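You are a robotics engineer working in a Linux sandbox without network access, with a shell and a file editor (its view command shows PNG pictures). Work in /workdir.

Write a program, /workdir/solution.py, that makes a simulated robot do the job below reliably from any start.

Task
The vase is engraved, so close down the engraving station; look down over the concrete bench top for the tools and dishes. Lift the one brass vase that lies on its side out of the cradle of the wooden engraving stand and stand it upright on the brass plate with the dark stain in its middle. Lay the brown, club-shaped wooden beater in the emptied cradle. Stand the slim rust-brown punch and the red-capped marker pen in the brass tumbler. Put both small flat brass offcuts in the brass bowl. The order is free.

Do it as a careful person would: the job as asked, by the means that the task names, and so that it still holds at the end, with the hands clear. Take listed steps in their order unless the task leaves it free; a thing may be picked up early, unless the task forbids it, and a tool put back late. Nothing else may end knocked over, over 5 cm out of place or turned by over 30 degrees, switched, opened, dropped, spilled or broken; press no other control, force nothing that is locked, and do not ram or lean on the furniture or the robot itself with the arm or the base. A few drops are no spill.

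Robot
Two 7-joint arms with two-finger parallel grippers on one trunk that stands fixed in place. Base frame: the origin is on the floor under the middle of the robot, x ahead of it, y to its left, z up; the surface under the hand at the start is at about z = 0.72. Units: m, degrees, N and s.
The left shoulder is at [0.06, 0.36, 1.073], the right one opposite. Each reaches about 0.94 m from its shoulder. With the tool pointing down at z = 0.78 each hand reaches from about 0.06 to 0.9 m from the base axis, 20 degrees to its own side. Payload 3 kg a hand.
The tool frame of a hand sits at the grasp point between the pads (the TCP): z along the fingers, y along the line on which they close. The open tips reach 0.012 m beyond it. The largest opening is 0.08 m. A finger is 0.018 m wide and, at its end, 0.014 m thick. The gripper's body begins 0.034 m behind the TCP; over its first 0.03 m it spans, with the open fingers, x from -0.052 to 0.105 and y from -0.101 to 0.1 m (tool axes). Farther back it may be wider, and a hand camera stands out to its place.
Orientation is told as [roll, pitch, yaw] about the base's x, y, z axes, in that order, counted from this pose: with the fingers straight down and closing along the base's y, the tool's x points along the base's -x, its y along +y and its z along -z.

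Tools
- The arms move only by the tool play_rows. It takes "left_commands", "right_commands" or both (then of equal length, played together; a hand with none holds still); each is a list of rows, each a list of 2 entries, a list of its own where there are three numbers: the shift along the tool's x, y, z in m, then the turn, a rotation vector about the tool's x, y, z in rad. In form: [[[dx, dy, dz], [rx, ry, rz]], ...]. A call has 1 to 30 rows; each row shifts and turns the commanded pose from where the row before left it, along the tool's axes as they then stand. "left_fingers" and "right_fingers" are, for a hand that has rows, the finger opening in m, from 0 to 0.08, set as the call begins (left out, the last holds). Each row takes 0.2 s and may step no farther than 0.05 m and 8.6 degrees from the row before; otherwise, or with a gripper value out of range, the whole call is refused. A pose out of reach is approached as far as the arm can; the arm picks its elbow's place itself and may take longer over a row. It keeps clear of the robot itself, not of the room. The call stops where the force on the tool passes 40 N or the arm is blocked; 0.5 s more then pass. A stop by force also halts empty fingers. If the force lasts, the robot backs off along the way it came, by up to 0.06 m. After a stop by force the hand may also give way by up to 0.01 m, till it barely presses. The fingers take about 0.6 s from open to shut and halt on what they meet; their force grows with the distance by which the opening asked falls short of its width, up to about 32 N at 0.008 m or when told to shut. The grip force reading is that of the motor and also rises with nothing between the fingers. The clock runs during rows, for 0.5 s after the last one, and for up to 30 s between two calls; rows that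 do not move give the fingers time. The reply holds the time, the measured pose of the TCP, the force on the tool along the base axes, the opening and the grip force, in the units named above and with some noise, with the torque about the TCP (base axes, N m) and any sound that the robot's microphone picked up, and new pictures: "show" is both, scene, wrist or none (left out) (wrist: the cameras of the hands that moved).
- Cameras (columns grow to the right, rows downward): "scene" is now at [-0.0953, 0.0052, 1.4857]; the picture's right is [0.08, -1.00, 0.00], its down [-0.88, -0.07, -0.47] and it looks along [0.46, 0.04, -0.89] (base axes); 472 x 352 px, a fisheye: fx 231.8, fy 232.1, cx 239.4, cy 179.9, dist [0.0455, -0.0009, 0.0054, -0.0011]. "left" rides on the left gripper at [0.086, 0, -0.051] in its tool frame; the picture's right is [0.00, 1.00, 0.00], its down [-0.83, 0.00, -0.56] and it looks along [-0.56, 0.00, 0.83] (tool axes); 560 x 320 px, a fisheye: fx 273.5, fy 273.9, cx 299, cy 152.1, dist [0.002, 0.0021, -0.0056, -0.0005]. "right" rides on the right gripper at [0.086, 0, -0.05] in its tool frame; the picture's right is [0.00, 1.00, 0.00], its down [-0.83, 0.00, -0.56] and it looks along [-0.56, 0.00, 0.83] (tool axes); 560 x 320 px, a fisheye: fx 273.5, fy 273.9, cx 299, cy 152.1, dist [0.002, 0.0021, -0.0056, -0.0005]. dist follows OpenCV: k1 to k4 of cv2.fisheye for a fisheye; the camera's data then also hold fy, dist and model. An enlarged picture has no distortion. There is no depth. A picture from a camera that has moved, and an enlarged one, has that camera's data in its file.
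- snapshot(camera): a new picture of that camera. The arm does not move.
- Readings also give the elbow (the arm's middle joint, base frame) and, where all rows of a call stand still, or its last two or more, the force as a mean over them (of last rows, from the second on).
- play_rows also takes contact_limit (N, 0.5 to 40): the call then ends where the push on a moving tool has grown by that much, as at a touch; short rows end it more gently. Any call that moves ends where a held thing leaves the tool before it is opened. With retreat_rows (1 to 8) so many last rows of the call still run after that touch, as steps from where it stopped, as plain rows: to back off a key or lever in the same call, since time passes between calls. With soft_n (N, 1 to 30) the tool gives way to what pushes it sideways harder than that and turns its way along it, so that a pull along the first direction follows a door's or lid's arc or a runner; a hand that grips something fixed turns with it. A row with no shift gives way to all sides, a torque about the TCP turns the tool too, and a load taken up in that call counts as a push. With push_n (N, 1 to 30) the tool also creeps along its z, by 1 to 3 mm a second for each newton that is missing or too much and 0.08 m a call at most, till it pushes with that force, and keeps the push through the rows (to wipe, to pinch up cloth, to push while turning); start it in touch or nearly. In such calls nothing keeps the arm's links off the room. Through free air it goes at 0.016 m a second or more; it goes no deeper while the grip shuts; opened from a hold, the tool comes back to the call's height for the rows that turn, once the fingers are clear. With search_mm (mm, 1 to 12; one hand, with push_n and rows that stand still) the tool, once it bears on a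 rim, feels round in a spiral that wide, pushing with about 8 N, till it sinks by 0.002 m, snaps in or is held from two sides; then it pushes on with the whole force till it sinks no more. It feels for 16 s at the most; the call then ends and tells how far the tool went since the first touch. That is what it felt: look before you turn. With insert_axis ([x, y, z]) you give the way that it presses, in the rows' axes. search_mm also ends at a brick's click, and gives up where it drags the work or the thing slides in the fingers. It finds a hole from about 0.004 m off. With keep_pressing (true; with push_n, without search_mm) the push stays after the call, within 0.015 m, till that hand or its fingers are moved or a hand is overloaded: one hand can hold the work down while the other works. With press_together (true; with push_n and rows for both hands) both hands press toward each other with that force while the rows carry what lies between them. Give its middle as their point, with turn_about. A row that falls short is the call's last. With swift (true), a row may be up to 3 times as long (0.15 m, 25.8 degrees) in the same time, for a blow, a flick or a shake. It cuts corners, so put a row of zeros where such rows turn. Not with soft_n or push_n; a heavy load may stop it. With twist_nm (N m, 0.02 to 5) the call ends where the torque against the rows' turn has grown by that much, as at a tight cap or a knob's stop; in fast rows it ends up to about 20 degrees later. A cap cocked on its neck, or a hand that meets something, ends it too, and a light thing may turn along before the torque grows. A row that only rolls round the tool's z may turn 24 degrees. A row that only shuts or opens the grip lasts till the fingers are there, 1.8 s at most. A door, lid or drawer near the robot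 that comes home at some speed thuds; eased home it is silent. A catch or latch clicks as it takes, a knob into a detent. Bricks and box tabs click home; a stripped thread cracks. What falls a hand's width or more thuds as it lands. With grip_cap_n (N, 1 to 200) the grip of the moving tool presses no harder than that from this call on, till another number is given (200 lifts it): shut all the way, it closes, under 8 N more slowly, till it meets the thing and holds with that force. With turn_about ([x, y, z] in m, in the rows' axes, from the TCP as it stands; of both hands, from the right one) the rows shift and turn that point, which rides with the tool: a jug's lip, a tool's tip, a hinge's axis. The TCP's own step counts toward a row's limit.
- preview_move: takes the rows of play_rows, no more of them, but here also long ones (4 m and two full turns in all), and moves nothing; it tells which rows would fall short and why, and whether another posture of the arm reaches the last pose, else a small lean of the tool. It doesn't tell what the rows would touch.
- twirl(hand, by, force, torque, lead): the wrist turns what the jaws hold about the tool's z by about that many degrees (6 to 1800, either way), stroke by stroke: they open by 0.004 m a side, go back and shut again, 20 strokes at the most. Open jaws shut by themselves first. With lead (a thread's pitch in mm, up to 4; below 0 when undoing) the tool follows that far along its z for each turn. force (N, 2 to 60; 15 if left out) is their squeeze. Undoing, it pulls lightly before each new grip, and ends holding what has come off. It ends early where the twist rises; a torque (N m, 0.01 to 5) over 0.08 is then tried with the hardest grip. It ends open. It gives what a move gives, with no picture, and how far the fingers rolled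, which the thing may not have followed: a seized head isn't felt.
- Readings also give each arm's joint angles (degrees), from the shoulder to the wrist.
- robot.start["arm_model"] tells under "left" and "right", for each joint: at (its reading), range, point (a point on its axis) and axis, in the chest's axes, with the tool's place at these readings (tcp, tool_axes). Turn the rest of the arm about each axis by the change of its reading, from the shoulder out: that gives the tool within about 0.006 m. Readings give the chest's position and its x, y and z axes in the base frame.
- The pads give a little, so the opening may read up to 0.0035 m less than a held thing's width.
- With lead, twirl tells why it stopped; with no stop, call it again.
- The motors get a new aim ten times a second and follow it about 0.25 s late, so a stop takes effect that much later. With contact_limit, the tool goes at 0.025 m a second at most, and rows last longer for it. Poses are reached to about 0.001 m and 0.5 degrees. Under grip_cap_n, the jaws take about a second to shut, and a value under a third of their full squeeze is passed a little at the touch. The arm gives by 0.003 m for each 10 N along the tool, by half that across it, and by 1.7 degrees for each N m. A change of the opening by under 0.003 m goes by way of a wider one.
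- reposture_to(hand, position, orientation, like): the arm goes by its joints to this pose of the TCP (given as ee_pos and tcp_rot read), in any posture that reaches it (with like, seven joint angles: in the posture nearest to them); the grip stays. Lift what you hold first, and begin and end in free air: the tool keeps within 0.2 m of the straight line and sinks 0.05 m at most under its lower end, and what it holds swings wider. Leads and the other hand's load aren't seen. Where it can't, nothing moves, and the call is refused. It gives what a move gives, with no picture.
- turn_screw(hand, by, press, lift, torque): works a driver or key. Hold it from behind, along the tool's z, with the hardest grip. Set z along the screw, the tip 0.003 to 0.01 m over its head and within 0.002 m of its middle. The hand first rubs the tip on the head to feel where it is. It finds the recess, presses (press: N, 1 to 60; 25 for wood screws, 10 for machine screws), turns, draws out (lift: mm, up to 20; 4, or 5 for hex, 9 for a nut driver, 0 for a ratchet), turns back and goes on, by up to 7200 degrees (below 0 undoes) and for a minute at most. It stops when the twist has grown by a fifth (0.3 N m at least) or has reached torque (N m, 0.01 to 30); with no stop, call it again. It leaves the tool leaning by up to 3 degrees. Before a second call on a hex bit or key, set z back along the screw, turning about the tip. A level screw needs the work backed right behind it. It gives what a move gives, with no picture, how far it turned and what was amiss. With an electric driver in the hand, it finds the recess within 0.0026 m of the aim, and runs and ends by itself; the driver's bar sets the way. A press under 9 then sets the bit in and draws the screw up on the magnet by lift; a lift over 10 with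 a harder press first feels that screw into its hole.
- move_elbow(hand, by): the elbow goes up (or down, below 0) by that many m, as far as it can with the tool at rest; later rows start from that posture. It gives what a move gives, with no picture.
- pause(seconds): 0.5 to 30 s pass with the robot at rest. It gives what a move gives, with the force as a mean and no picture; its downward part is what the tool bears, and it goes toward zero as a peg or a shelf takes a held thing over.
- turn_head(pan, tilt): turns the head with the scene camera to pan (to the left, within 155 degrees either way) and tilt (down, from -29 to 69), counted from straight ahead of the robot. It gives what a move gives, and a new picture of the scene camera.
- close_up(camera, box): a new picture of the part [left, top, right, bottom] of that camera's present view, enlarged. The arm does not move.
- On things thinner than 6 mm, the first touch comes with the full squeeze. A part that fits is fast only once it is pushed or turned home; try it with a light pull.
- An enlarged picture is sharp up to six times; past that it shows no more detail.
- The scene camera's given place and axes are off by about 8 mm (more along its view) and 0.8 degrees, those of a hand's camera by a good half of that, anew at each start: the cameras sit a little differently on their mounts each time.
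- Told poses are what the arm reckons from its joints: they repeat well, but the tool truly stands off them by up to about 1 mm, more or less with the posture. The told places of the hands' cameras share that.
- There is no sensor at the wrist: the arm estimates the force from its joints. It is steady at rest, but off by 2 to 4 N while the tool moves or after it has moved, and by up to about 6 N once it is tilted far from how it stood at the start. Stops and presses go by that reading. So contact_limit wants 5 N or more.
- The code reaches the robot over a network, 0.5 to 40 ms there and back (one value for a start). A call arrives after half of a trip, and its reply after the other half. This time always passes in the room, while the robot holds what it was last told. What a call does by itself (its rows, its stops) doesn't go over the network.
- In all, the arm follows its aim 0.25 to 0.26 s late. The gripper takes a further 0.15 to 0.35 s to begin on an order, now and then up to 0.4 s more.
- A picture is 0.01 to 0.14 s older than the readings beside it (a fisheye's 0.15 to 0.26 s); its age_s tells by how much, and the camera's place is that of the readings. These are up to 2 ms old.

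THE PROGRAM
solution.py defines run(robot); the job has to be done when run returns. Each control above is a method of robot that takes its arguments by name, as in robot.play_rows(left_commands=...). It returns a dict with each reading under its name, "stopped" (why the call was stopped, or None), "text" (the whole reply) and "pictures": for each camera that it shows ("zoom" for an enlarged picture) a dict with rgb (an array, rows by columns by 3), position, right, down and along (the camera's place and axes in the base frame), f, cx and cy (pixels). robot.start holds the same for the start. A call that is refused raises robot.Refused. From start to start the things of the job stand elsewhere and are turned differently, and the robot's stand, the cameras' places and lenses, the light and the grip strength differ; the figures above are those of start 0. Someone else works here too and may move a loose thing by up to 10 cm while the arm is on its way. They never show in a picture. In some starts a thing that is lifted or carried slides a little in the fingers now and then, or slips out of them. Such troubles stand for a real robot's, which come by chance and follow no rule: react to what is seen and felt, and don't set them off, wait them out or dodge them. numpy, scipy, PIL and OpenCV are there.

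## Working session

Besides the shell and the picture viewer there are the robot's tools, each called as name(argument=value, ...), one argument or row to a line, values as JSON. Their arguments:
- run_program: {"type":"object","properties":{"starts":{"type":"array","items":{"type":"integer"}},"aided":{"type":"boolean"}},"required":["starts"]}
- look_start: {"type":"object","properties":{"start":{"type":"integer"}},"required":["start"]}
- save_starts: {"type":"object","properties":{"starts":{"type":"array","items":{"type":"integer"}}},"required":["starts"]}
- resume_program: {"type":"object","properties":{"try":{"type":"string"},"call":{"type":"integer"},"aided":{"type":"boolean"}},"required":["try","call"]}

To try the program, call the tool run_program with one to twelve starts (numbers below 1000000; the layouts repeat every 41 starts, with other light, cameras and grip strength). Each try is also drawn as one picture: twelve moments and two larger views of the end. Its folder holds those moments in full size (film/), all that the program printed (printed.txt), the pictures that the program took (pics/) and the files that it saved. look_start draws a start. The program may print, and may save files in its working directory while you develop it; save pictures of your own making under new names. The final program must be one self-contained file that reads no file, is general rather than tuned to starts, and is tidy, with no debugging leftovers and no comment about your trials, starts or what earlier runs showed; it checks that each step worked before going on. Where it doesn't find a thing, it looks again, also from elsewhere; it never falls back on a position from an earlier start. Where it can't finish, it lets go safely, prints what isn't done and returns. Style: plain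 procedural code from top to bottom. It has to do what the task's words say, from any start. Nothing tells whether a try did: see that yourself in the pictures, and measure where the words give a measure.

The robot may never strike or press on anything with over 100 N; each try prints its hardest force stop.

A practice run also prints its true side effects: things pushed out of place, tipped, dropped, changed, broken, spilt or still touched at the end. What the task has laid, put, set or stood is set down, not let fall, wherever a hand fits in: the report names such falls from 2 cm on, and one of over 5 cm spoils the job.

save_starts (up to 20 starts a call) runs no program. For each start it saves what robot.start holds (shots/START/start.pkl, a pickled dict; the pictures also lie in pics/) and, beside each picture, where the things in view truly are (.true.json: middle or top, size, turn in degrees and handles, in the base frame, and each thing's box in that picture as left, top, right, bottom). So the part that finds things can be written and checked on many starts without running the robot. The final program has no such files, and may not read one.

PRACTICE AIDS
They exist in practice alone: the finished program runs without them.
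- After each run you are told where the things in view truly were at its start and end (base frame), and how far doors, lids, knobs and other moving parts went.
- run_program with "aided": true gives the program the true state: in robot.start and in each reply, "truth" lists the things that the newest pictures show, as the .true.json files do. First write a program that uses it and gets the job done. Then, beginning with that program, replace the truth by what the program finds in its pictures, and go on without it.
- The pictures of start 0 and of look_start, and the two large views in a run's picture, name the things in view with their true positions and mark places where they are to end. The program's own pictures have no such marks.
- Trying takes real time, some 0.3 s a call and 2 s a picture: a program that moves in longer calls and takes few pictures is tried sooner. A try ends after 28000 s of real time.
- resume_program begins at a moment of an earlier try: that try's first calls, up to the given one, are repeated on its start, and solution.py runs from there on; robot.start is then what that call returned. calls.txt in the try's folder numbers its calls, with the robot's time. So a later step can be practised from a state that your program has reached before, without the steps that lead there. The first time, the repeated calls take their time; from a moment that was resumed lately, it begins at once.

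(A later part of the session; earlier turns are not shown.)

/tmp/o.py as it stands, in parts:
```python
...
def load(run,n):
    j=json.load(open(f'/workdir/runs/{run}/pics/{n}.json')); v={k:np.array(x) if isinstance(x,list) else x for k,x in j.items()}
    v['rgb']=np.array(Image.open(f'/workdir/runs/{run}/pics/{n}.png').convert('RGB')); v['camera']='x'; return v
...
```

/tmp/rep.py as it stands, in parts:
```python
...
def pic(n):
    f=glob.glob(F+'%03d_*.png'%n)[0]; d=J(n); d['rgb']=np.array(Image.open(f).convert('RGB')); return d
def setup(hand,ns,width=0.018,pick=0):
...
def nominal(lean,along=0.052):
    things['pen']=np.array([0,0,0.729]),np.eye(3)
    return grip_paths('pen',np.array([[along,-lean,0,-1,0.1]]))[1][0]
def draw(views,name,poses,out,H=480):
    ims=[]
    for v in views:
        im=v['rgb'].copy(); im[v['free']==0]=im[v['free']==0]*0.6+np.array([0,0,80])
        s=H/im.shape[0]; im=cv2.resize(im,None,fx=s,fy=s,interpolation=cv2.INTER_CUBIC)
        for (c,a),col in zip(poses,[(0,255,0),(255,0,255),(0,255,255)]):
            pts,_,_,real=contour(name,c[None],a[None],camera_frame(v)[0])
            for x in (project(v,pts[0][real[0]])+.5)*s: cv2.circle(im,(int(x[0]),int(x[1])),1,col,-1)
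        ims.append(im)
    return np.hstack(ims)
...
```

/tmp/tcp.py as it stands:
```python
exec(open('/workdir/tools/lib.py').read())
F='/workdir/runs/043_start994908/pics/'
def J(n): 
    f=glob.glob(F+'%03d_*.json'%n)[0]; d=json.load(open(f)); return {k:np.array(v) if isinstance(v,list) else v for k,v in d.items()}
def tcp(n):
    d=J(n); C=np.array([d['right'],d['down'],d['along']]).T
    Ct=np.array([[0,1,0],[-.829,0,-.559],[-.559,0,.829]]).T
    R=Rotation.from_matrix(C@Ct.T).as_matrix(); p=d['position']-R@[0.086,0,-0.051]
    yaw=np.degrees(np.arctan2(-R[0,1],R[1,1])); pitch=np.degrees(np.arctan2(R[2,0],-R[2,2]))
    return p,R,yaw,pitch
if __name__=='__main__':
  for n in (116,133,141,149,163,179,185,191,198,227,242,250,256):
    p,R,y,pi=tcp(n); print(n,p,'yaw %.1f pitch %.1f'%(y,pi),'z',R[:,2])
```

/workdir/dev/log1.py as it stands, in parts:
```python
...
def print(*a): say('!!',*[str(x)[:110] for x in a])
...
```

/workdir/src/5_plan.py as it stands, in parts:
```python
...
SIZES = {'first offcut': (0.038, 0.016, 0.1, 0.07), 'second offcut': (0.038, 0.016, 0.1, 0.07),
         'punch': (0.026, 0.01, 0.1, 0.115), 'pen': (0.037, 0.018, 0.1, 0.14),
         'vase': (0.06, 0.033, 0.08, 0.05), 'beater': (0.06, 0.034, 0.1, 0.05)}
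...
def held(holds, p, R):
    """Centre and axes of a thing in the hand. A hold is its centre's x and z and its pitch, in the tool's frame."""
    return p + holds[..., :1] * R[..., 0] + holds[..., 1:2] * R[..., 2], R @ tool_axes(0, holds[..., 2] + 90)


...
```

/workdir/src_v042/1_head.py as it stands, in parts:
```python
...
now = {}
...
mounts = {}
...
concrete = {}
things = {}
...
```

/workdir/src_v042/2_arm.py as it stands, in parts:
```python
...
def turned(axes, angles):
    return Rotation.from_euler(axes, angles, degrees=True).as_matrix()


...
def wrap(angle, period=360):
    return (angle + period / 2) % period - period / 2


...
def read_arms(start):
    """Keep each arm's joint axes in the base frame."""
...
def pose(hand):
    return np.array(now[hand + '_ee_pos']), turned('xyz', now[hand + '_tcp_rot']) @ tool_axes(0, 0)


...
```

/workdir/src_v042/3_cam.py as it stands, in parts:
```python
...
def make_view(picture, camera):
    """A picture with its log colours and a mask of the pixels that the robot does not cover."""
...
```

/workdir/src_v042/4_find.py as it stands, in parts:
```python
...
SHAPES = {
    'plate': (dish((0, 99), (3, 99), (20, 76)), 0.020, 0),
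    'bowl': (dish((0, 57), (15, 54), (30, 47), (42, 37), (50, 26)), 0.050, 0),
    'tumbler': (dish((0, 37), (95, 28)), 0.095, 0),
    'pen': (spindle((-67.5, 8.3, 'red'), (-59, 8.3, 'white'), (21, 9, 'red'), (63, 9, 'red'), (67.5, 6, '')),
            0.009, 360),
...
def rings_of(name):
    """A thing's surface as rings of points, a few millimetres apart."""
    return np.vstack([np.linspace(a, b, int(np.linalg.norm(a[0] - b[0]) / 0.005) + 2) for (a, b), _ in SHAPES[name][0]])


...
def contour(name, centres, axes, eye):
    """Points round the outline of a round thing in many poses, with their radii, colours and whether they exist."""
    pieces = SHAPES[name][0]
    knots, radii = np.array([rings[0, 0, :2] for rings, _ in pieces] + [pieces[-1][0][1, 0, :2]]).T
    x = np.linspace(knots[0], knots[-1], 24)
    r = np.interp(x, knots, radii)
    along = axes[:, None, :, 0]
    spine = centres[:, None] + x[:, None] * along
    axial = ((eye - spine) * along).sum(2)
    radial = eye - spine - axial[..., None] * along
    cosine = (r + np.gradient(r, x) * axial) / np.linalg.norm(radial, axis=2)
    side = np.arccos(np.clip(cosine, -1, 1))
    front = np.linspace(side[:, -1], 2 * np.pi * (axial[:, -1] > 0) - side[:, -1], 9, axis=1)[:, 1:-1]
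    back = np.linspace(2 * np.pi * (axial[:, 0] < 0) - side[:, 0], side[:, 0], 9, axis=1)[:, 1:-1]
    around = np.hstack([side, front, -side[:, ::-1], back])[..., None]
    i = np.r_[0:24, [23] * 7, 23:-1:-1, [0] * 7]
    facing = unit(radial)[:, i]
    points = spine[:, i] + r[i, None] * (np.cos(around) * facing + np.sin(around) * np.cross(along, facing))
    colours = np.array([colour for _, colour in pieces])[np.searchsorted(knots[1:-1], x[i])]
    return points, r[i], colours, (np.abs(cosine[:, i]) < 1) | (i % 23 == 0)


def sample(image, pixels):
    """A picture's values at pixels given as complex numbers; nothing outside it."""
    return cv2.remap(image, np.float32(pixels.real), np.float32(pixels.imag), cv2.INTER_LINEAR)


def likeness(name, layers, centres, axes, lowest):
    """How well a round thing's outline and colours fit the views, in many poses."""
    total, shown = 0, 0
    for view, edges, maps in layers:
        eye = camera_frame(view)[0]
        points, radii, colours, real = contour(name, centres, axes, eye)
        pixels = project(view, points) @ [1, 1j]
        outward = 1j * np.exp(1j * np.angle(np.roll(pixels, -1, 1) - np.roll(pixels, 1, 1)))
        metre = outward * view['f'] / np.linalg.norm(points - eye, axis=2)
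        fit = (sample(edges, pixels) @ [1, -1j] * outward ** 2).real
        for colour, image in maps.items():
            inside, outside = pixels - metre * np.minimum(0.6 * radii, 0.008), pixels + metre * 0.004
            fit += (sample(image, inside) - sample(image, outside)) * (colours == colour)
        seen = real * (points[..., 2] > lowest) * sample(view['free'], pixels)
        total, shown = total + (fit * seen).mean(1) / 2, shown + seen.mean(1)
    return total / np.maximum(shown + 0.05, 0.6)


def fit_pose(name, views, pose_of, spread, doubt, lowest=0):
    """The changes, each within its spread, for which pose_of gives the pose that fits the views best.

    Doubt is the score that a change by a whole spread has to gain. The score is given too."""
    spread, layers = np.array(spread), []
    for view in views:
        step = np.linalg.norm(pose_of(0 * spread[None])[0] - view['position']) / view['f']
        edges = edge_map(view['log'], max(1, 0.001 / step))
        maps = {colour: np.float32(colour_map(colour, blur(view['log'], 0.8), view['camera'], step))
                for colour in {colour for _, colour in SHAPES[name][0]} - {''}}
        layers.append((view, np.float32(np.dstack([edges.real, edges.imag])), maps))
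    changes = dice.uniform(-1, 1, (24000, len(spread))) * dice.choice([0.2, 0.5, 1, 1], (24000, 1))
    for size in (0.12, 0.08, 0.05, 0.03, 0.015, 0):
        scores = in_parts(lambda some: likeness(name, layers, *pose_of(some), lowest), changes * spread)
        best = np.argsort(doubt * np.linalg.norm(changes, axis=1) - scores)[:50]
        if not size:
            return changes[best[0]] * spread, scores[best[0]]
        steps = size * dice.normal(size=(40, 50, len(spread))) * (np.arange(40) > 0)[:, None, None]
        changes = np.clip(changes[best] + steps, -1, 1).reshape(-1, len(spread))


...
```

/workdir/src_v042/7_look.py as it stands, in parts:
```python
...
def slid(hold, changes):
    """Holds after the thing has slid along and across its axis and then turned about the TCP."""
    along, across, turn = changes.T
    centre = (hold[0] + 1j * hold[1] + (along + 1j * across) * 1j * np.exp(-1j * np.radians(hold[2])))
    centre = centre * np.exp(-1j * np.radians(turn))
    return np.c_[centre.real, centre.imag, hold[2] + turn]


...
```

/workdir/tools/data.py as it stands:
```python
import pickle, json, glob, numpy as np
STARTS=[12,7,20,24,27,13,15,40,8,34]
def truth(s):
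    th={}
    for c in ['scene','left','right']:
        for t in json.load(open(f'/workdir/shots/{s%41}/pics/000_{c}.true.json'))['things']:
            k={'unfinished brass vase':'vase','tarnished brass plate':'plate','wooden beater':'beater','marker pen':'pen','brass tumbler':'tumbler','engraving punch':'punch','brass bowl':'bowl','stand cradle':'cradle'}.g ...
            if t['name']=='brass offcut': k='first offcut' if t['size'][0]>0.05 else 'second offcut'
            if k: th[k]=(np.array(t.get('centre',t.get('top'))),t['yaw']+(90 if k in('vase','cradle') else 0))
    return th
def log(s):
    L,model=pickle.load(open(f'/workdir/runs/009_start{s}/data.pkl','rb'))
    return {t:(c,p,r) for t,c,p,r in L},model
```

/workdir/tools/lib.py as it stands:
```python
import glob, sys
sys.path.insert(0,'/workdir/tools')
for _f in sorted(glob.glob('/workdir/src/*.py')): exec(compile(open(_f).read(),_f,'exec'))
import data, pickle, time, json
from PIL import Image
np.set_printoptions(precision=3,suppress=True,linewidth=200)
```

View /tmp/a.png

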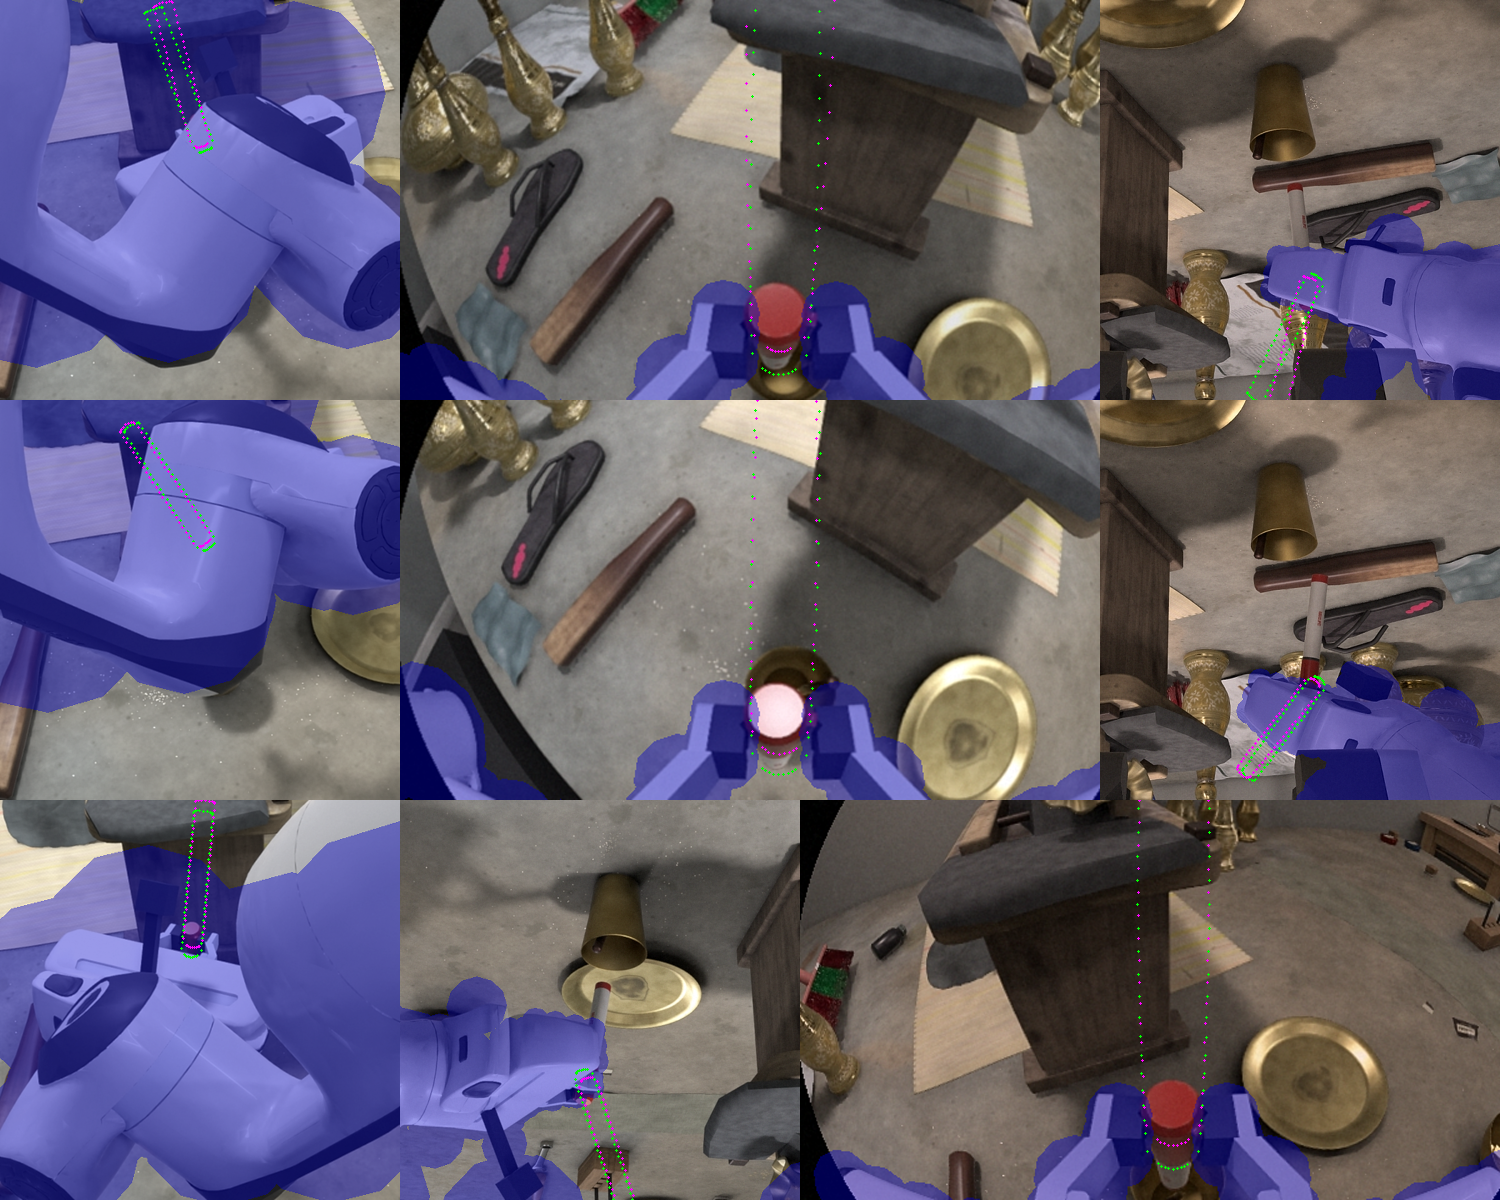

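```bash
cd /workdir; sed -i "s/\[\[along,-lean,0,-1,0.1\]\]/[[along,-lean,0,1,0.1]]/" /tmp/rep.py; python /tmp/rep.py
```

```text
(178, 179, 180) [ -0.045   0.027 112.6  ] [-0.001 -0.    18.512] 0.46 near nominal (array([-0.004,  0.   ,  0.21 ]), np.float64(0.34759551052049176))
(178, 179, 180) [ -0.045   0.027 112.6  ] [-0.001 -0.    18.4  ] 0.46 near nominal (array([-0.004,  0.001,  0.164]), np.float64(0.34688162248796184))
(178, 179, 180) [ -0.045   0.027 112.6  ] [-0.001 -0.    18.491] 0.46 near nominal (array([-0.004,  0.   ,  0.211]), np.float64(0.34715608899466427))
(184, 185, 186) [ -0.045   0.027 112.6  ] [-0.008 -0.001  6.565] 0.47 near nominal (array([-0.004,  0.001,  2.   ]), np.float64(0.25620983482545867))
(184, 185, 186) [ -0.045   0.027 112.6  ] [-0.008 -0.001  6.616] 0.47 near nominal (array([-0.004,  0.001,  2.   ]), np.float64(0.2562088652002677))
(184, 185, 186) [ -0.045   0.027 112.6  ] [-0.008 -0.001  6.558] 0.47 near nominal (array([-0.004,  0.001,  2.   ]), np.float64(0.25621000592775356))
(240, 241, 242) [ -0.048   0.021 105.6  ] [-0.003  0.001 -1.904] 0.63 near nominal (array([-0.004,  0.002, -1.958]), np.float64(0.6327756219998946))
(240, 241, 242) [ -0.048   0.021 105.6  ] [-0.003  0.001 -1.918] 0.63 near nominal (array([-0.004,  0.002, -1.956]), np.float64(0.6328021121511438))
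(240, 241, 242) [ -0.048   0.021 105.6  ] [-0.003  0.001 -1.912] 0.63 near nominal (array([-0.004,  0.002, -1.946]), np.float64(0.6328126839736724))
```

View /tmp/a.png

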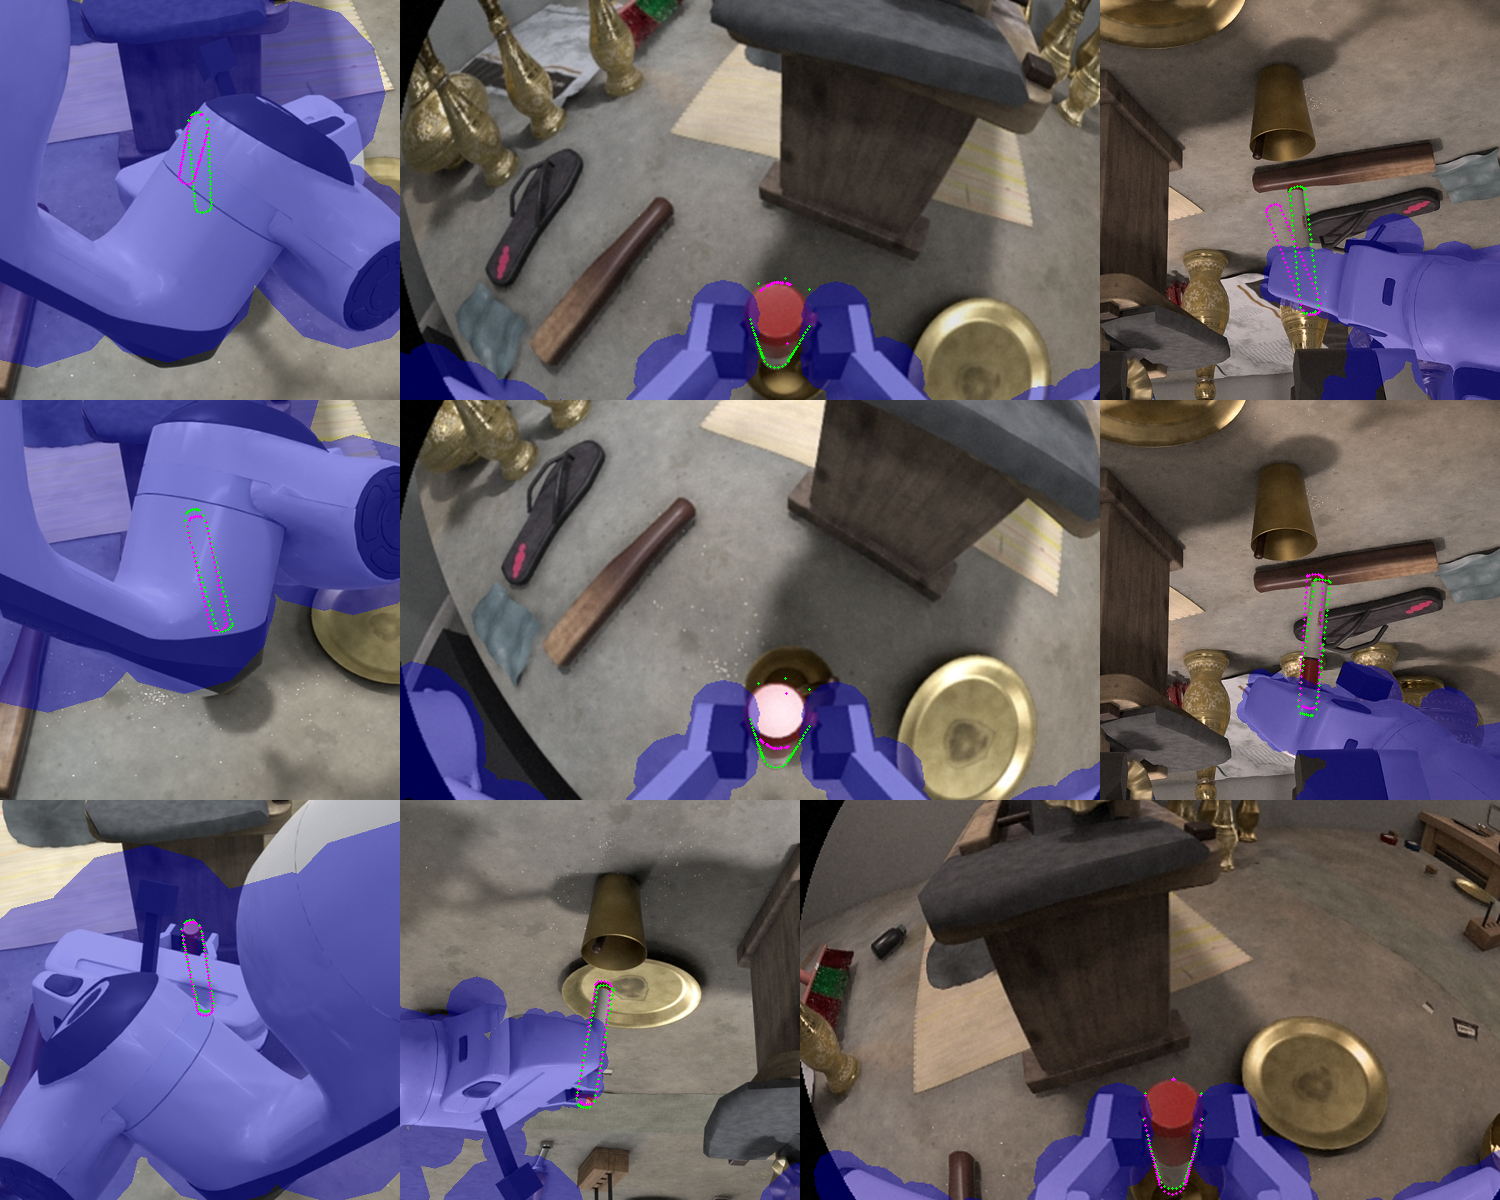

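```bash
cd /workdir; cp /tmp/rep.py tools/rep994.py; cp /tmp/tcp.py tools/tcp994.py; python tools/slides.py 014 015 023 025 044 | tail -30; cat > tools/landings.py <<'E'
exec(open('/workdir/tools/lib.py').read())
out={}
for f in sorted(sum((glob.glob(f'/workdir/runs/{p}*/log.pkl') for p in sys.argv[1:]),[])):
    st,L=pickle.load(open(f,'rb')); now.clear(); now.update(st); cur=None
    for e in L:
        if e[0]=='call':
            now.update(e[2])
            if cur and top is None and hand+'_commands' in e[1]: top=pose(hand)[0][2]
            continue
        if e[1][0]=='goal': cur,hand,top=e[1][1],e[1][2],None
        if e[1][0]=='gone' and cur and top: out.setdefault(cur[-6:],[]).append((round((pose(hand)[0][2]-top+SIZES[cur][3])*1000),f.split('/')[-2])); cur=None
for k,v in out.items(): print(k,sorted(x[0] for x in v),sorted(v)[-3:])
E
python tools/landings.py 014 015 022 023 025 044
```

```text
014 19 vase t28-30 z1.02-1.09 [5 0 0] w32 rep
014 27 pen t8-10 z0.80-0.84 [ 17 -54  62] w0 rep
014 27 beater t29-31 z1.18-1.12 [-1  1  3] w31 rep
015 127 punch t20-21 z0.91-0.94 [0 1 4] w9 rep
015 127 pen t3-12 z0.84-0.83 [1 0 4] w16 rep
015 127 vase t3-18 z1.15-1.13 [4 0 3] w32 rep
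015 128 vase t20-22 z1.03-1.02 [5 1 1] w32 rep
015 133 vase t21-22 z1.05-1.04 [ 4 -1  2] w32 rep
015 143 beater t50-52 z0.78-0.84 [-2 -1  3] w37 rep
015 156 punch t13-14 z0.80-0.84 [-1  0  3] w9 rep
015 156 vase t24-25 z1.14-1.16 [-1  0  7] w32 rep
023 216 vase t21-23 z1.03-1.04 [5 1 1] w32 rep
023 220 vase t20-22 z1.01-0.97 [6 0 1] w32 rep
023 224 vase t23-25 z1.03-1.06 [3 0 2] w31 rep
023 225 vase t19-20 z1.04-1.00 [0 0 4] w32 rep
023 225 beater t17-18 z0.98-0.93 [-3  0  3] w37 rep
025 228 pen t1-3 z0.75-0.84 [-63  -1  82] w0 
025 237 vase t1-3 z1.08-1.15 [-47 -13  64] w0 
025 237 vase t3-21 z1.16-1.12 [2 0 4] w33 rep
025 237 vase t24-26 z1.05-1.03 [-1  1  5] w31 rep
025 238 vase t27-29 z1.03-1.00 [1 0 8] w32 rep
025 242 vase t33-35 z1.05-0.98 [5 0 1] w32 rep
{'offcut': 78, 'punch': 45, 'pen': 45, 'vase': 38, 'beater': 42}
offcut [-1, -1, -1, -1, -1, -1, -1, -1, -1, -1, -1, 0, 0, 0, 0, 0, 0, 0, 0, 0, 0, 0, 0, 0, 0, 0, 0, 0, 0, 0, 0, 0, 0, 0, 0, 1, 1, 1, 1, 1, 1, 1, 1, 1, 1, 1, 1, 1, 1, 1, 1, 1, 1, 1, 1, 1, 2, 3] [(1, '044_start994908'), (2, '023_start220'), (3, '022_start209')]
punch [-7, -6, -6, -6, -5, -5, -4, -4, -4, -4, -4, -4, -4, -4, -4, -4, -4, -4, -3, -3, -3, -3, -3, -3, -2, -2, -2, -1, 4] [(-2, '025_start235'), (-1, '025_start240'), (4, '022_start208')]
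pen [-6, -6, -5, -5, -5, -5, -4, -4, -4, -4, -4, -3, -3, -3, -3, -3, -3, -3, -3, -2, -2, -2, -2, -2, -2, -2, 0, 2] [(-2, '025_start240'), (0, '025_start241'), (2, '044_start994908')]
vase [-6, -2, -2, -2, -2, -2, -2, -1, -1, -1, -1, -1, -1, -1, -1, 0, 0, 0, 0, 1, 1, 2, 2, 2, 3, 3, 3, 3, 4] [(3, '025_start230'), (3, '025_start240'), (4, '023_start225')]
```

```bash
cd /workdir; python - <<'E'
import re
p='src/4_find.py'; s=open(p).read()
s=s.replace('''    """Points round the outline of a round thing in many poses, with their radii, colours and whether they exist."""''',
'''    """Points round the outline of a round thing in many poses, with their radii, colours and weights.

    Seen end on, the points along the sides pile up, and so they count for little."""''')
s=s.replace('''    cosine = (r + np.gradient(r, x) * axial) / np.linalg.norm(radial, axis=2)
''','''    distance = np.linalg.norm(radial, axis=2)
    cosine = (r + np.gradient(r, x) * axial) / distance
    weights = (np.abs(cosine) < 1) * np.minimum(2 * distance / np.hypot(distance, axial), 1)
''')
s=s.replace('''    return points, r[i], colours, (np.abs(cosine[:, i]) < 1) | (i % 23 == 0)''','''    return points, r[i], colours, np.maximum(weights[:, i], i % 23 == 0)''')
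s=s.replace("points, radii, colours, real = contour(","points, radii, colours, weights = contour(").replace("seen = real * (points","seen = weights * (points")
open(p,'w').write(s)
E
sed -i 's/pts\[0\]\[real\[0\]\]/pts[0][real[0]>0]/' /tmp/rep.py; python /tmp/rep.py | awk 'NR%3==1'
cat > /tmp/ht.py <<'E'
exec(open('/workdir/tools/lib.py').read())
if sys.argv[1]=='old': exec(open('/workdir/src_v042/4_find.py').read())
out={}
for d in pickle.load(open('/tmp/holds.pkl','rb')):
    if d['name'] not in sys.argv[2:] or d['spot']: continue
    now.clear(); now.update(d['now']); read_arms(d['now']); mounts.update(d['mounts']); concrete.update(d['concrete'])
    if now[d['hand']+'_width']<0.004: continue
    views=[make_view(p,c) for c,p in d['P']]; p,R=pose(d['hand']); hold=d['hold']
    ch,sc=fit_pose(d['name'],views,lambda c:held(slid(hold,c),p,R),(0.04,0.016,40),0.25); h=slid(hold,ch[None])[0] if sc>0.3 else hold
    e0,e1=[np.linalg.norm(held(x,p,R)[0]-d['true']['centre'])*1000 for x in(hold,h)]
    out.setdefault(d['name'],[]).append((e0,e1,h[2]-hold[2],sc))
    if e1>5 or abs(ch[2])>6: print('  ',d['run'],'%.0f'%d['t'],d['name'],'%.0f->%.0f'%(e0,e1),ch,'%.2f'%sc)
for n,v in out.items():
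    v=np.array(v); print(sys.argv[1],n,len(v),'before med %.1f max %.0f | after med %.1f p90 %.1f max %.0f | score min %.2f med %.2f <.3: %d'%(np.median(v[:,0]),v[:,0].max(),np.median(v[:,1]),np.percentile(v[:,1],90),v[:,1].max(),v[:,3].min(),np.median(v[:,3]),(v[:,3]<.3).sum()))
E
export OMP_NUM_THREADS=1 OPENBLAS_NUM_THREADS=1; (time python /tmp/ht.py old pen punch > /tmp/o1) 2>&1 | grep real & python /tmp/ht.py new pen punch > /tmp/o2; wait; cat /tmp/o1 /tmp/o2
```

```text
(178, 179, 180) [ -0.045   0.027 112.6  ] [-0.006  0.     0.61 ] 0.35 near nominal (array([-0.004,  0.001,  0.067]), np.float64(0.29383577822670687))
(184, 185, 186) [ -0.045   0.027 112.6  ] [-0.007  0.001  2.335] 0.47 near nominal (array([-0.004,  0.001,  1.991]), np.float64(0.34040225253179235))
(240, 241, 242) [ -0.048   0.021 105.6  ] [-0.004  0.001 -2.069] 0.59 near nominal (array([-0.004,  0.002, -1.979]), np.float64(0.5951521406230214))
real	1m32.121s
   022_start208 242 punch 8->7 [-0.006  0.001 -6.532] 0.62
   023_start219 202 punch 3->5 [ 0.001 -0.     2.658] 0.74
   023_start224 192 punch 4->6 [ 0.    -0.001  3.177] 0.71
old punch 28 before med 1.5 max 8 | after med 2.2 p90 4.9 max 7 | score min 0.48 med 0.69 <.3: 0
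old pen 27 before med 2.0 max 4 | after med 1.7 p90 2.6 max 4 | score min 0.37 med 0.56 <.3: 0
   022_start208 242 punch 8->7 [-0.006  0.001 -6.532] 0.62
   023_start219 202 punch 3->5 [ 0.001 -0.     2.76 ] 0.74
   023_start224 192 punch 4->6 [ 0.    -0.001  3.177] 0.71
new punch 28 before med 1.5 max 8 | after med 2.2 p90 4.9 max 7 | score min 0.46 med 0.69 <.3: 0
new pen 27 before med 2.0 max 4 | after med 1.7 p90 2.7 max 4 | score min 0.38 med 0.56 <.3: 0
```

```bash
cd /workdir; cat > tools/leans.py <<'E'
"""dataset of looks at the tumbler -> /tmp/leans_N.pkl"""
exec(open('/workdir/tools/lib.py').read())
n=0
for f in sorted(sum((glob.glob(f'/workdir/runs/{p}*/log.pkl') for p in sys.argv[1:]),[])):
    st,L=pickle.load(open(f,'rb')); acc={k:v for k,v in st.items() if k not in('pictures','truth','text')}; T={}; D=[]
    for i,e in enumerate(L):
        if e[0]=='call': acc.update({k:v for k,v in e[2].items() if k!='pictures'}); T.update(e[3]); continue
        a=e[1]
        if len(e)<5 or not(a[0]=='survey' or (a[0] in('goal','after') and a[1] in('pen','punch'))): continue
        j=next(k for k in range(i+1,len(L)) if L[k][0]=='mark'); P=[]; TT=dict(T); r=dict(acc)
        for c in L[i+1:j]:
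            TT.update(c[3]); r.update({k:v for k,v in c[2].items() if k!='pictures'})
            if a[0]=='survey':
                if c[1].get('box') in([149,2,449,302],[189,22,409,242],[139,70,339,270]): P.append((c[1]['camera'],c[2]['pictures']['zoom'],dict(r)))
            elif 'camera' in c[1]: P.append((c[1]['camera'],next(iter(c[2]['pictures'].values())),dict(r)))
            elif 'seconds' in c[1]: P=[]
        if 'tumbler' not in L[j][2] or not P: continue
        D.append(dict(run=f.split('/')[-2],t=acc['t'],kind=a[0],name=a[1] if len(a)>1 else '',P=P,true=TT,mounts=L[j][4],concrete=L[j][5],things=L[j][2],done=L[j][3]))
    pickle.dump(D,open('/tmp/leans_%02d.pkl'%n,'wb')); n+=1; del L
print(n)
E
rm -f /tmp/leans_*.pkl; python tools/leans.py 022 023 025 044; du -ch /tmp/leans_*.pkl | tail -1; python - <<'E'
import pickle
D=pickle.load(open('/tmp/leans_28.pkl','rb'))
for d in D: print(d['kind'],d['name'],d['t'],len(d['P']),d['done'],[{k:v for k,v in d['true'][n].items() if k in('centre','yaw','tilt')} for n in('punch','pen')],d['things']['punch'][0].round(3),d['things']['punch'][1][:,0].round(2))
E
```

```text
29
602M	total
survey  0.0 5 [] [{'centre': [0.291, 0.057, 0.724], 'yaw': -91.0, 'tilt': 89}, {'centre': [0.268, 0.191, 0.729], 'yaw': -48.0, 'tilt': 0}] [0.289 0.056 0.725] [-0.01 -1.    0.  ]
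goal punch 240.1 3 ['first offcut', 'second offcut'] [{'centre': [0.477, 0.052, 0.9], 'yaw': 146.0, 'tilt': 13}, {'centre': [0.268, 0.191, 0.729], 'yaw': -48.0, 'tilt': 0}] [0.477 0.052 0.899] [-0.19  0.12 -0.97]
after punch 263.0 3 ['first offcut', 'second offcut', 'punch'] [{'centre': [0.48, 0.051, 0.78], 'yaw': 140.0, 'tilt': 14}, {'centre': [0.268, 0.191, 0.729], 'yaw': -48.0, 'tilt': 0}] [0.478 0.053 0.793] [-0.22  0.1  -0.97]
goal pen 307.5 3 ['first offcut', 'second offcut', 'punch'] [{'centre': [0.48, 0.051, 0.78], 'yaw': 140.0, 'tilt': 14}, {'centre': [0.443, 0.068, 0.933], 'yaw': 160.0, 'tilt': 97}] [0.478 0.053 0.793] [-0.22  0.1  -0.97]
after pen 327.7 3 ['first offcut', 'second offcut', 'punch', 'pen'] [{'centre': [0.48, 0.051, 0.78], 'yaw': 140.0, 'tilt': 14}, {'centre': [0.442, 0.069, 0.795], 'yaw': 164.0, 'tilt': 95}] [0.479 0.053 0.793] [-0.22  0.1  -0.97]
survey  463.3 5 ['first offcut', 'second offcut', 'punch', 'pen', 'vase', 'beater'] [{'centre': [0.48, 0.051, 0.78], 'yaw': 140.0, 'tilt': 14}, {'centre': [0.442, 0.069, 0.795], 'yaw': 164.0, 'tilt': 95}] [0.482 0.05  0.773] [-0.18  0.06 -0.98]
```

```bash
cd /workdir; python - <<'E'
p='src/4_find.py'; s=open(p).read()
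s=s.replace('''def likeness(name, layers, centres, axes, lowest):''','''def clear_of_wall(points, eye):
    """Tell which points an eye sees over the tumbler's rim or through its mouth."""
    rim = things['tumbler'][0]
    share = (rim[2] - points[..., 2:]) / (eye[2] - points[..., 2:])
    return (share[..., 0] < 0) | (np.linalg.norm(points + share * (eye - points) - rim, axis=-1) < 0.036)


def likeness(name, layers, centres, axes, in_tumbler):''')
s=s.replace('''        seen = weights * (points[..., 2] > lowest) * sample(view['free'], pixels)
''','''        seen = weights * sample(view['free'], pixels) * (clear_of_wall(points, eye) if in_tumbler else 1)
''')
s=s.replace("doubt, lowest=0):","doubt, in_tumbler=False):").replace("*pose_of(some), lowest)","*pose_of(some), in_tumbler)")
open(p,'w').write(s)
E
cat > /tmp/lt.py <<'E'
exec(open('/workdir/tools/lib.py').read())
def lean(name, views, sense):
    rim=things['tumbler'][0]
    def pose_of(changes):
        feet = rim + np.insert(changes[:, 1:], 2, -0.091, 1)
        x, y, z = np.transpose(sense * (rim + turned('z', changes[:, :1])[..., 0] * (0.036 - SHAPES[name][1]) - feet))
        axes = turned('ZY', np.degrees(np.c_[np.arctan2(y, x), np.arctan2(-z, np.hypot(x, y))]))
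        return feet + sense * rings_of(name)[-1, 0, 0] * axes[..., 0], axes
    ch,sc=fit_pose(name,views,pose_of,(180,0.022,0.022),0,True)
    return ch,sc,[x[0] for x in pose_of(ch[None])]
if __name__=='__main__':
  read_arms(pickle.load(open('/workdir/shots/0/start.pkl','rb')))
  res=[]
  for f in sorted(glob.glob('/tmp/leans_*.pkl'))[int(sys.argv[1])::2]:
    for d in pickle.load(open(f,'rb')):
        if d['kind']=='survey' and d['t']>5 and d['t']<30: continue
        things.clear(); things.update(d['things']); mounts.update(d['mounts']); concrete.update(d['concrete']); V=[]
        for c,p,r in d['P']: now.update(r); V.append(make_view(p,c))
        tc=np.array(d['true']['tumbler']['centre'])
        if np.linalg.norm((tc-things['tumbler'][0])[:2])>0.01: continue
        for name in('punch','pen'):
            if name=='pen' and (d['kind']=='goal' or d['name']=='punch'): continue
            t=d['true'][name]; c=np.array(t['centre']); inside=np.linalg.norm((c-tc)[:2])<0.04 and 0.76<c[2]<0.81
            sense=np.sign(things[name][1][2,0]) if inside and name in d['done'] else (-1 if name=='punch' else 1)
            ch,sc,(cc,ax)=lean(name,V,sense)
            az=np.degrees(np.arctan2(*(c-tc)[1::-1]))
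            res.append((name,d['kind']+d['name'],inside,sc,wrap(ch[0]-az),np.linalg.norm(cc-c)*1000,np.linalg.norm((c-tc)[:2])*1000,d['run'],d['t']))
  pickle.dump(res,open('/tmp/lres%s.pkl'%sys.argv[1],'wb'))
E
cat > /tmp/lsum.py <<'E'
import pickle,numpy as np
R=sum((pickle.load(open(f'/tmp/lres{i}.pkl','rb')) for i in(0,1)),[])
for key in sorted({r[:3] for r in R}):
    v=[r for r in R if r[:3]==key]; s=np.array([r[3] for r in v])
    print(key,len(v),'score',np.percentile(s,[0,10,50,90,100]).round(2),*(['err',np.percentile([r[5] for r in v],[50,90,100]).round(0),'az',np.percentile([abs(r[4]) for r in v],[50,90,100]).round(0)] if key[2] else []))
    if key[2]:
        for r in v:
            if abs(r[4])>35 or r[5]>12: print('      ',r[7],r[8],'sc %.2f az %.0f err %.0f off %.0f'%r[3:7])
E
export OMP_NUM_THREADS=1 OPENBLAS_NUM_THREADS=1; (time python /tmp/lt.py 0) 2>&1 | tail -4 & python /tmp/lt.py 1; wait; python /tmp/lsum.py
```

```text
real	6m54.423s
user	6m48.571s
sys	0m2.210s
('pen', 'afterpen', np.True_) 28 score [0.23 0.28 0.4  0.7  0.76] err [ 7. 18. 31.] az [  5.  89. 170.]
       022_start208 504.4 sc 0.31 az 75 err 17 off 9
       025_start235 332.7 sc 0.27 az 121 err 20 off 11
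       025_start237 284.8 sc 0.36 az -139 err 31 off 11
       025_start241 368.2 sc 0.31 az 170 err 28 off 15
       022_start211 525.8 sc 0.32 az -34 err 13 off 9
       022_start213 516.6 sc 0.38 az -35 err 17 off 14
       023_start217 262.9 sc 0.30 az -4 err 13 off 12
       025_start230 275.0 sc 0.23 az 66 err 16 off 9
       025_start240 327.1 sc 0.40 az -62 err 12 off 7
('pen', 'survey', np.False_) 53 score [0.12 0.15 0.19 0.24 0.31]
('pen', 'survey', np.True_) 29 score [0.24 0.27 0.39 0.68 0.75] err [ 8. 17. 31.] az [  6.  36. 133.]
       022_start212 580.2 sc 0.39 az -26 err 12 off 12
       025_start235 491.9 sc 0.24 az -24 err 13 off 11
       025_start237 325.2 sc 0.33 az -133 err 31 off 11
       022_start211 738.0 sc 0.28 az -34 err 16 off 9
       022_start213 724.1 sc 0.30 az 91 err 28 off 14
       022_start215 742.1 sc 0.32 az 7 err 12 off 12
       025_start240 485.3 sc 0.32 az -42 err 22 off 7
('punch', 'afterpen', np.True_) 28 score [0.32 0.39 0.47 0.64 0.66] err [ 6. 11. 13.] az [ 3.  9. 21.]
       023_start223 360.2 sc 0.34 az -10 err 13 off 18
('punch', 'afterpunch', np.True_) 29 score [0.39 0.47 0.59 0.65 0.74] err [ 3. 11. 15.] az [4. 7. 8.]
       025_start239 207.6 sc 0.60 az -2 err 15 off 19
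       025_start230 205.5 sc 0.47 az -6 err 13 off 18
('punch', 'goalpen', np.True_) 28 score [0.27 0.3  0.46 0.63 0.69] err [ 7. 13. 40.] az [  2.  26. 108.]
       025_start228 425.5 sc 0.38 az -2 err 15 off 19
       044_start994908 307.5 sc 0.28 az 108 err 40 off 20
       023_start219 264.0 sc 0.31 az 79 err 37 off 21
       025_start240 306.1 sc 0.47 az 36 err 9 off 18
('punch', 'goalpunch', np.False_) 39 score [0.07 0.12 0.17 0.22 0.25]
('punch', 'survey', np.False_) 31 score [0.1  0.11 0.13 0.17 0.19]
('punch', 'survey', np.True_) 51 score [0.35 0.4  0.46 0.55 0.62] err [ 9. 12. 14.] az [3. 6. 7.]
       022_start208 312.9 sc 0.41 az -2 err 12 off 18
       022_start208 401.8 sc 0.42 az -3 err 13 off 18
       025_start237 325.2 sc 0.48 az -1 err 13 off 17
       023_start225 581.3 sc 0.55 az -6 err 12 off 19
       025_start230 516.9 sc 0.54 az -7 err 14 off 18
       025_start238 435.2 sc 0.40 az -6 err 13 off 19
       025_start242 441.4 sc 0.45 az -5 err 12 off 18
```

```bash
cd /workdir; cp src/4_find.py /tmp/4_wall.py; python - <<'E'
p='src/4_find.py'; s=open(p).read()
a=s.index('def clear_of_wall'); b=s.index('def likeness')
s=s[:a]+s[b:]
s=s.replace("axes, in_tumbler):","axes, lowest):").replace("doubt, in_tumbler=False):","doubt, lowest=0):").replace("*pose_of(some), in_tumbler)","*pose_of(some), lowest)")
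s=s.replace("weights * sample(view['free'], pixels) * (clear_of_wall(points, eye) if in_tumbler else 1)","weights * (points[..., 2] > lowest) * sample(view['free'], pixels)")
open(p,'w').write(s)
E
diff src/4_find.py src_v042/4_find.py
sed -i "s/(180,0.022,0.022),0,True)/(180,0.022,0.022),0,LOW)/; s/^def lean/LOW=BENCH+0.075\ndef lean/; s/for name in('punch','pen'):/for name in('punch',) if d['kind']!='after' else ():/" /tmp/lt.py
export OMP_NUM_THREADS=1 OPENBLAS_NUM_THREADS=1; python /tmp/lt.py 0 & python /tmp/lt.py 1; wait; python /tmp/lsum.py
cat > /tmp/rep2.py <<'E'
exec(open('/tmp/rep.py').read().split("if __name__")[0])
exec(open('/tmp/lt.py').read().split("if __name__")[0].split('\n',1)[1])
acc=dict(st); RS=[]
for e in L[:22]:
    if e[0]=='call':
        acc.update(e[2])
        if e[1].get('box') in ([149,2,449,302],[189,22,409,242],[139,70,339,270]): RS.append((e[1]['camera'],{k:v for k,v in acc.items() if k!='pictures'}))
for variant in('low','wall'):
    if variant=='wall': exec(open('/tmp/4_wall.py').read()); LOW=True
    V=[]
    for (c,r),n in zip(RS,(209,210,212,213,216)): now.update(r); V.append(make_view(pic(n),c))
    print(variant,'survey',lean('punch',V,-1)[:2])
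    for hand,ns in (('left',(178,179,180)),('left',(184,185,186)),('right',(240,241,242))): print(ns,lean('punch',setup(hand,ns),-1)[:2])
E
python /tmp/rep2.py
```

```text
219,221c219
<     """Points round the outline of a round thing in many poses, with their radii, colours and weights.
< 
<     Seen end on, the points along the sides pile up, and so they count for little."""
---
>     """Points round the outline of a round thing in many poses, with their radii, colours and whether they exist."""
230,232c228
<     distance = np.linalg.norm(radial, axis=2)
<     cosine = (r + np.gradient(r, x) * axial) / distance
<     weights = (np.abs(cosine) < 1) * np.minimum(2 * distance / np.hypot(distance, axial), 1)
---
>     cosine = (r + np.gradient(r, x) * axial) / np.linalg.norm(radial, axis=2)
241c237
<     return points, r[i], colours, np.maximum(weights[:, i], i % 23 == 0)
---
>     return points, r[i], colours, (np.abs(cosine[:, i]) < 1) | (i % 23 == 0)
254c250
<         points, radii, colours, weights = contour(name, centres, axes, eye)
---
>         points, radii, colours, real = contour(name, centres, axes, eye)
262c258
<         seen = weights * (points[..., 2] > lowest) * sample(view['free'], pixels)
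---
>         seen = real * (points[..., 2] > lowest) * sample(view['free'], pixels)
('punch', 'goalpen', np.True_) 28 score [0.27 0.31 0.45 0.56 0.69] err [ 7. 12. 37.] az [ 2. 17. 80.]
       023_start219 264.0 sc 0.31 az 80 err 37 off 21
       023_start223 338.8 sc 0.38 az 27 err 15 off 18
('punch', 'goalpunch', np.False_) 39 score [0.07 0.14 0.21 0.3  0.37]
('punch', 'survey', np.False_) 31 score [0.09 0.11 0.13 0.16 0.19]
('punch', 'survey', np.True_) 51 score [0.32 0.39 0.47 0.54 0.64] err [ 9. 12. 16.] az [ 3.  6. 11.]
       025_start237 325.2 sc 0.38 az -2 err 12 off 17
       023_start219 450.2 sc 0.39 az -10 err 14 off 21
       025_start230 516.9 sc 0.42 az -6 err 14 off 18
       025_start238 435.2 sc 0.41 az -6 err 13 off 19
       025_start240 485.3 sc 0.40 az 11 err 16 off 18Traceback (most recent call last):
  File "/tmp/rep2.py", line 1, in <module>
    exec(open('/tmp/rep.py').read().split("if __name__")[0])
    ~~~~^^^^^^^^^^^^^^^^^^^^^^^^^^^^^^^^^^^^^^^^^^^^^^^^^^^^
  File "<string>", line 1
    exec(open('/tmp/tcp.py').read().split("
                                          ^
SyntaxError: unterminated string literal (detected at line 1)
```

```bash
cd /workdir; sed -i '1s/.*/exec(open("\/tmp\/rep.py").read().rsplit("if __name__",1)[0])/' /tmp/rep2.py; python /tmp/rep2.py
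```

```text
low survey (array([129.998,   0.022,  -0.011]), np.float64(0.32871978950154734))
(178, 179, 180) (array([-34.555,   0.02 ,  -0.011]), np.float64(0.4281544565735483))
(184, 185, 186) (array([-38.387,   0.019,  -0.017]), np.float64(0.4697931049053406))
(240, 241, 242) (array([133.362,   0.007,   0.009]), np.float64(0.3124439142151931))
wall survey (array([126.506,   0.007,  -0.02 ]), np.float64(0.33231414009653487))
(178, 179, 180) (array([-46.21 ,   0.009,  -0.009]), np.float64(0.48132605935436557))
(184, 185, 186) (array([-39.797,   0.016,  -0.022]), np.float64(0.4564683027619641))
(240, 241, 242) (array([135.019,   0.007,  -0.006]), np.float64(0.4292873018649022))
```

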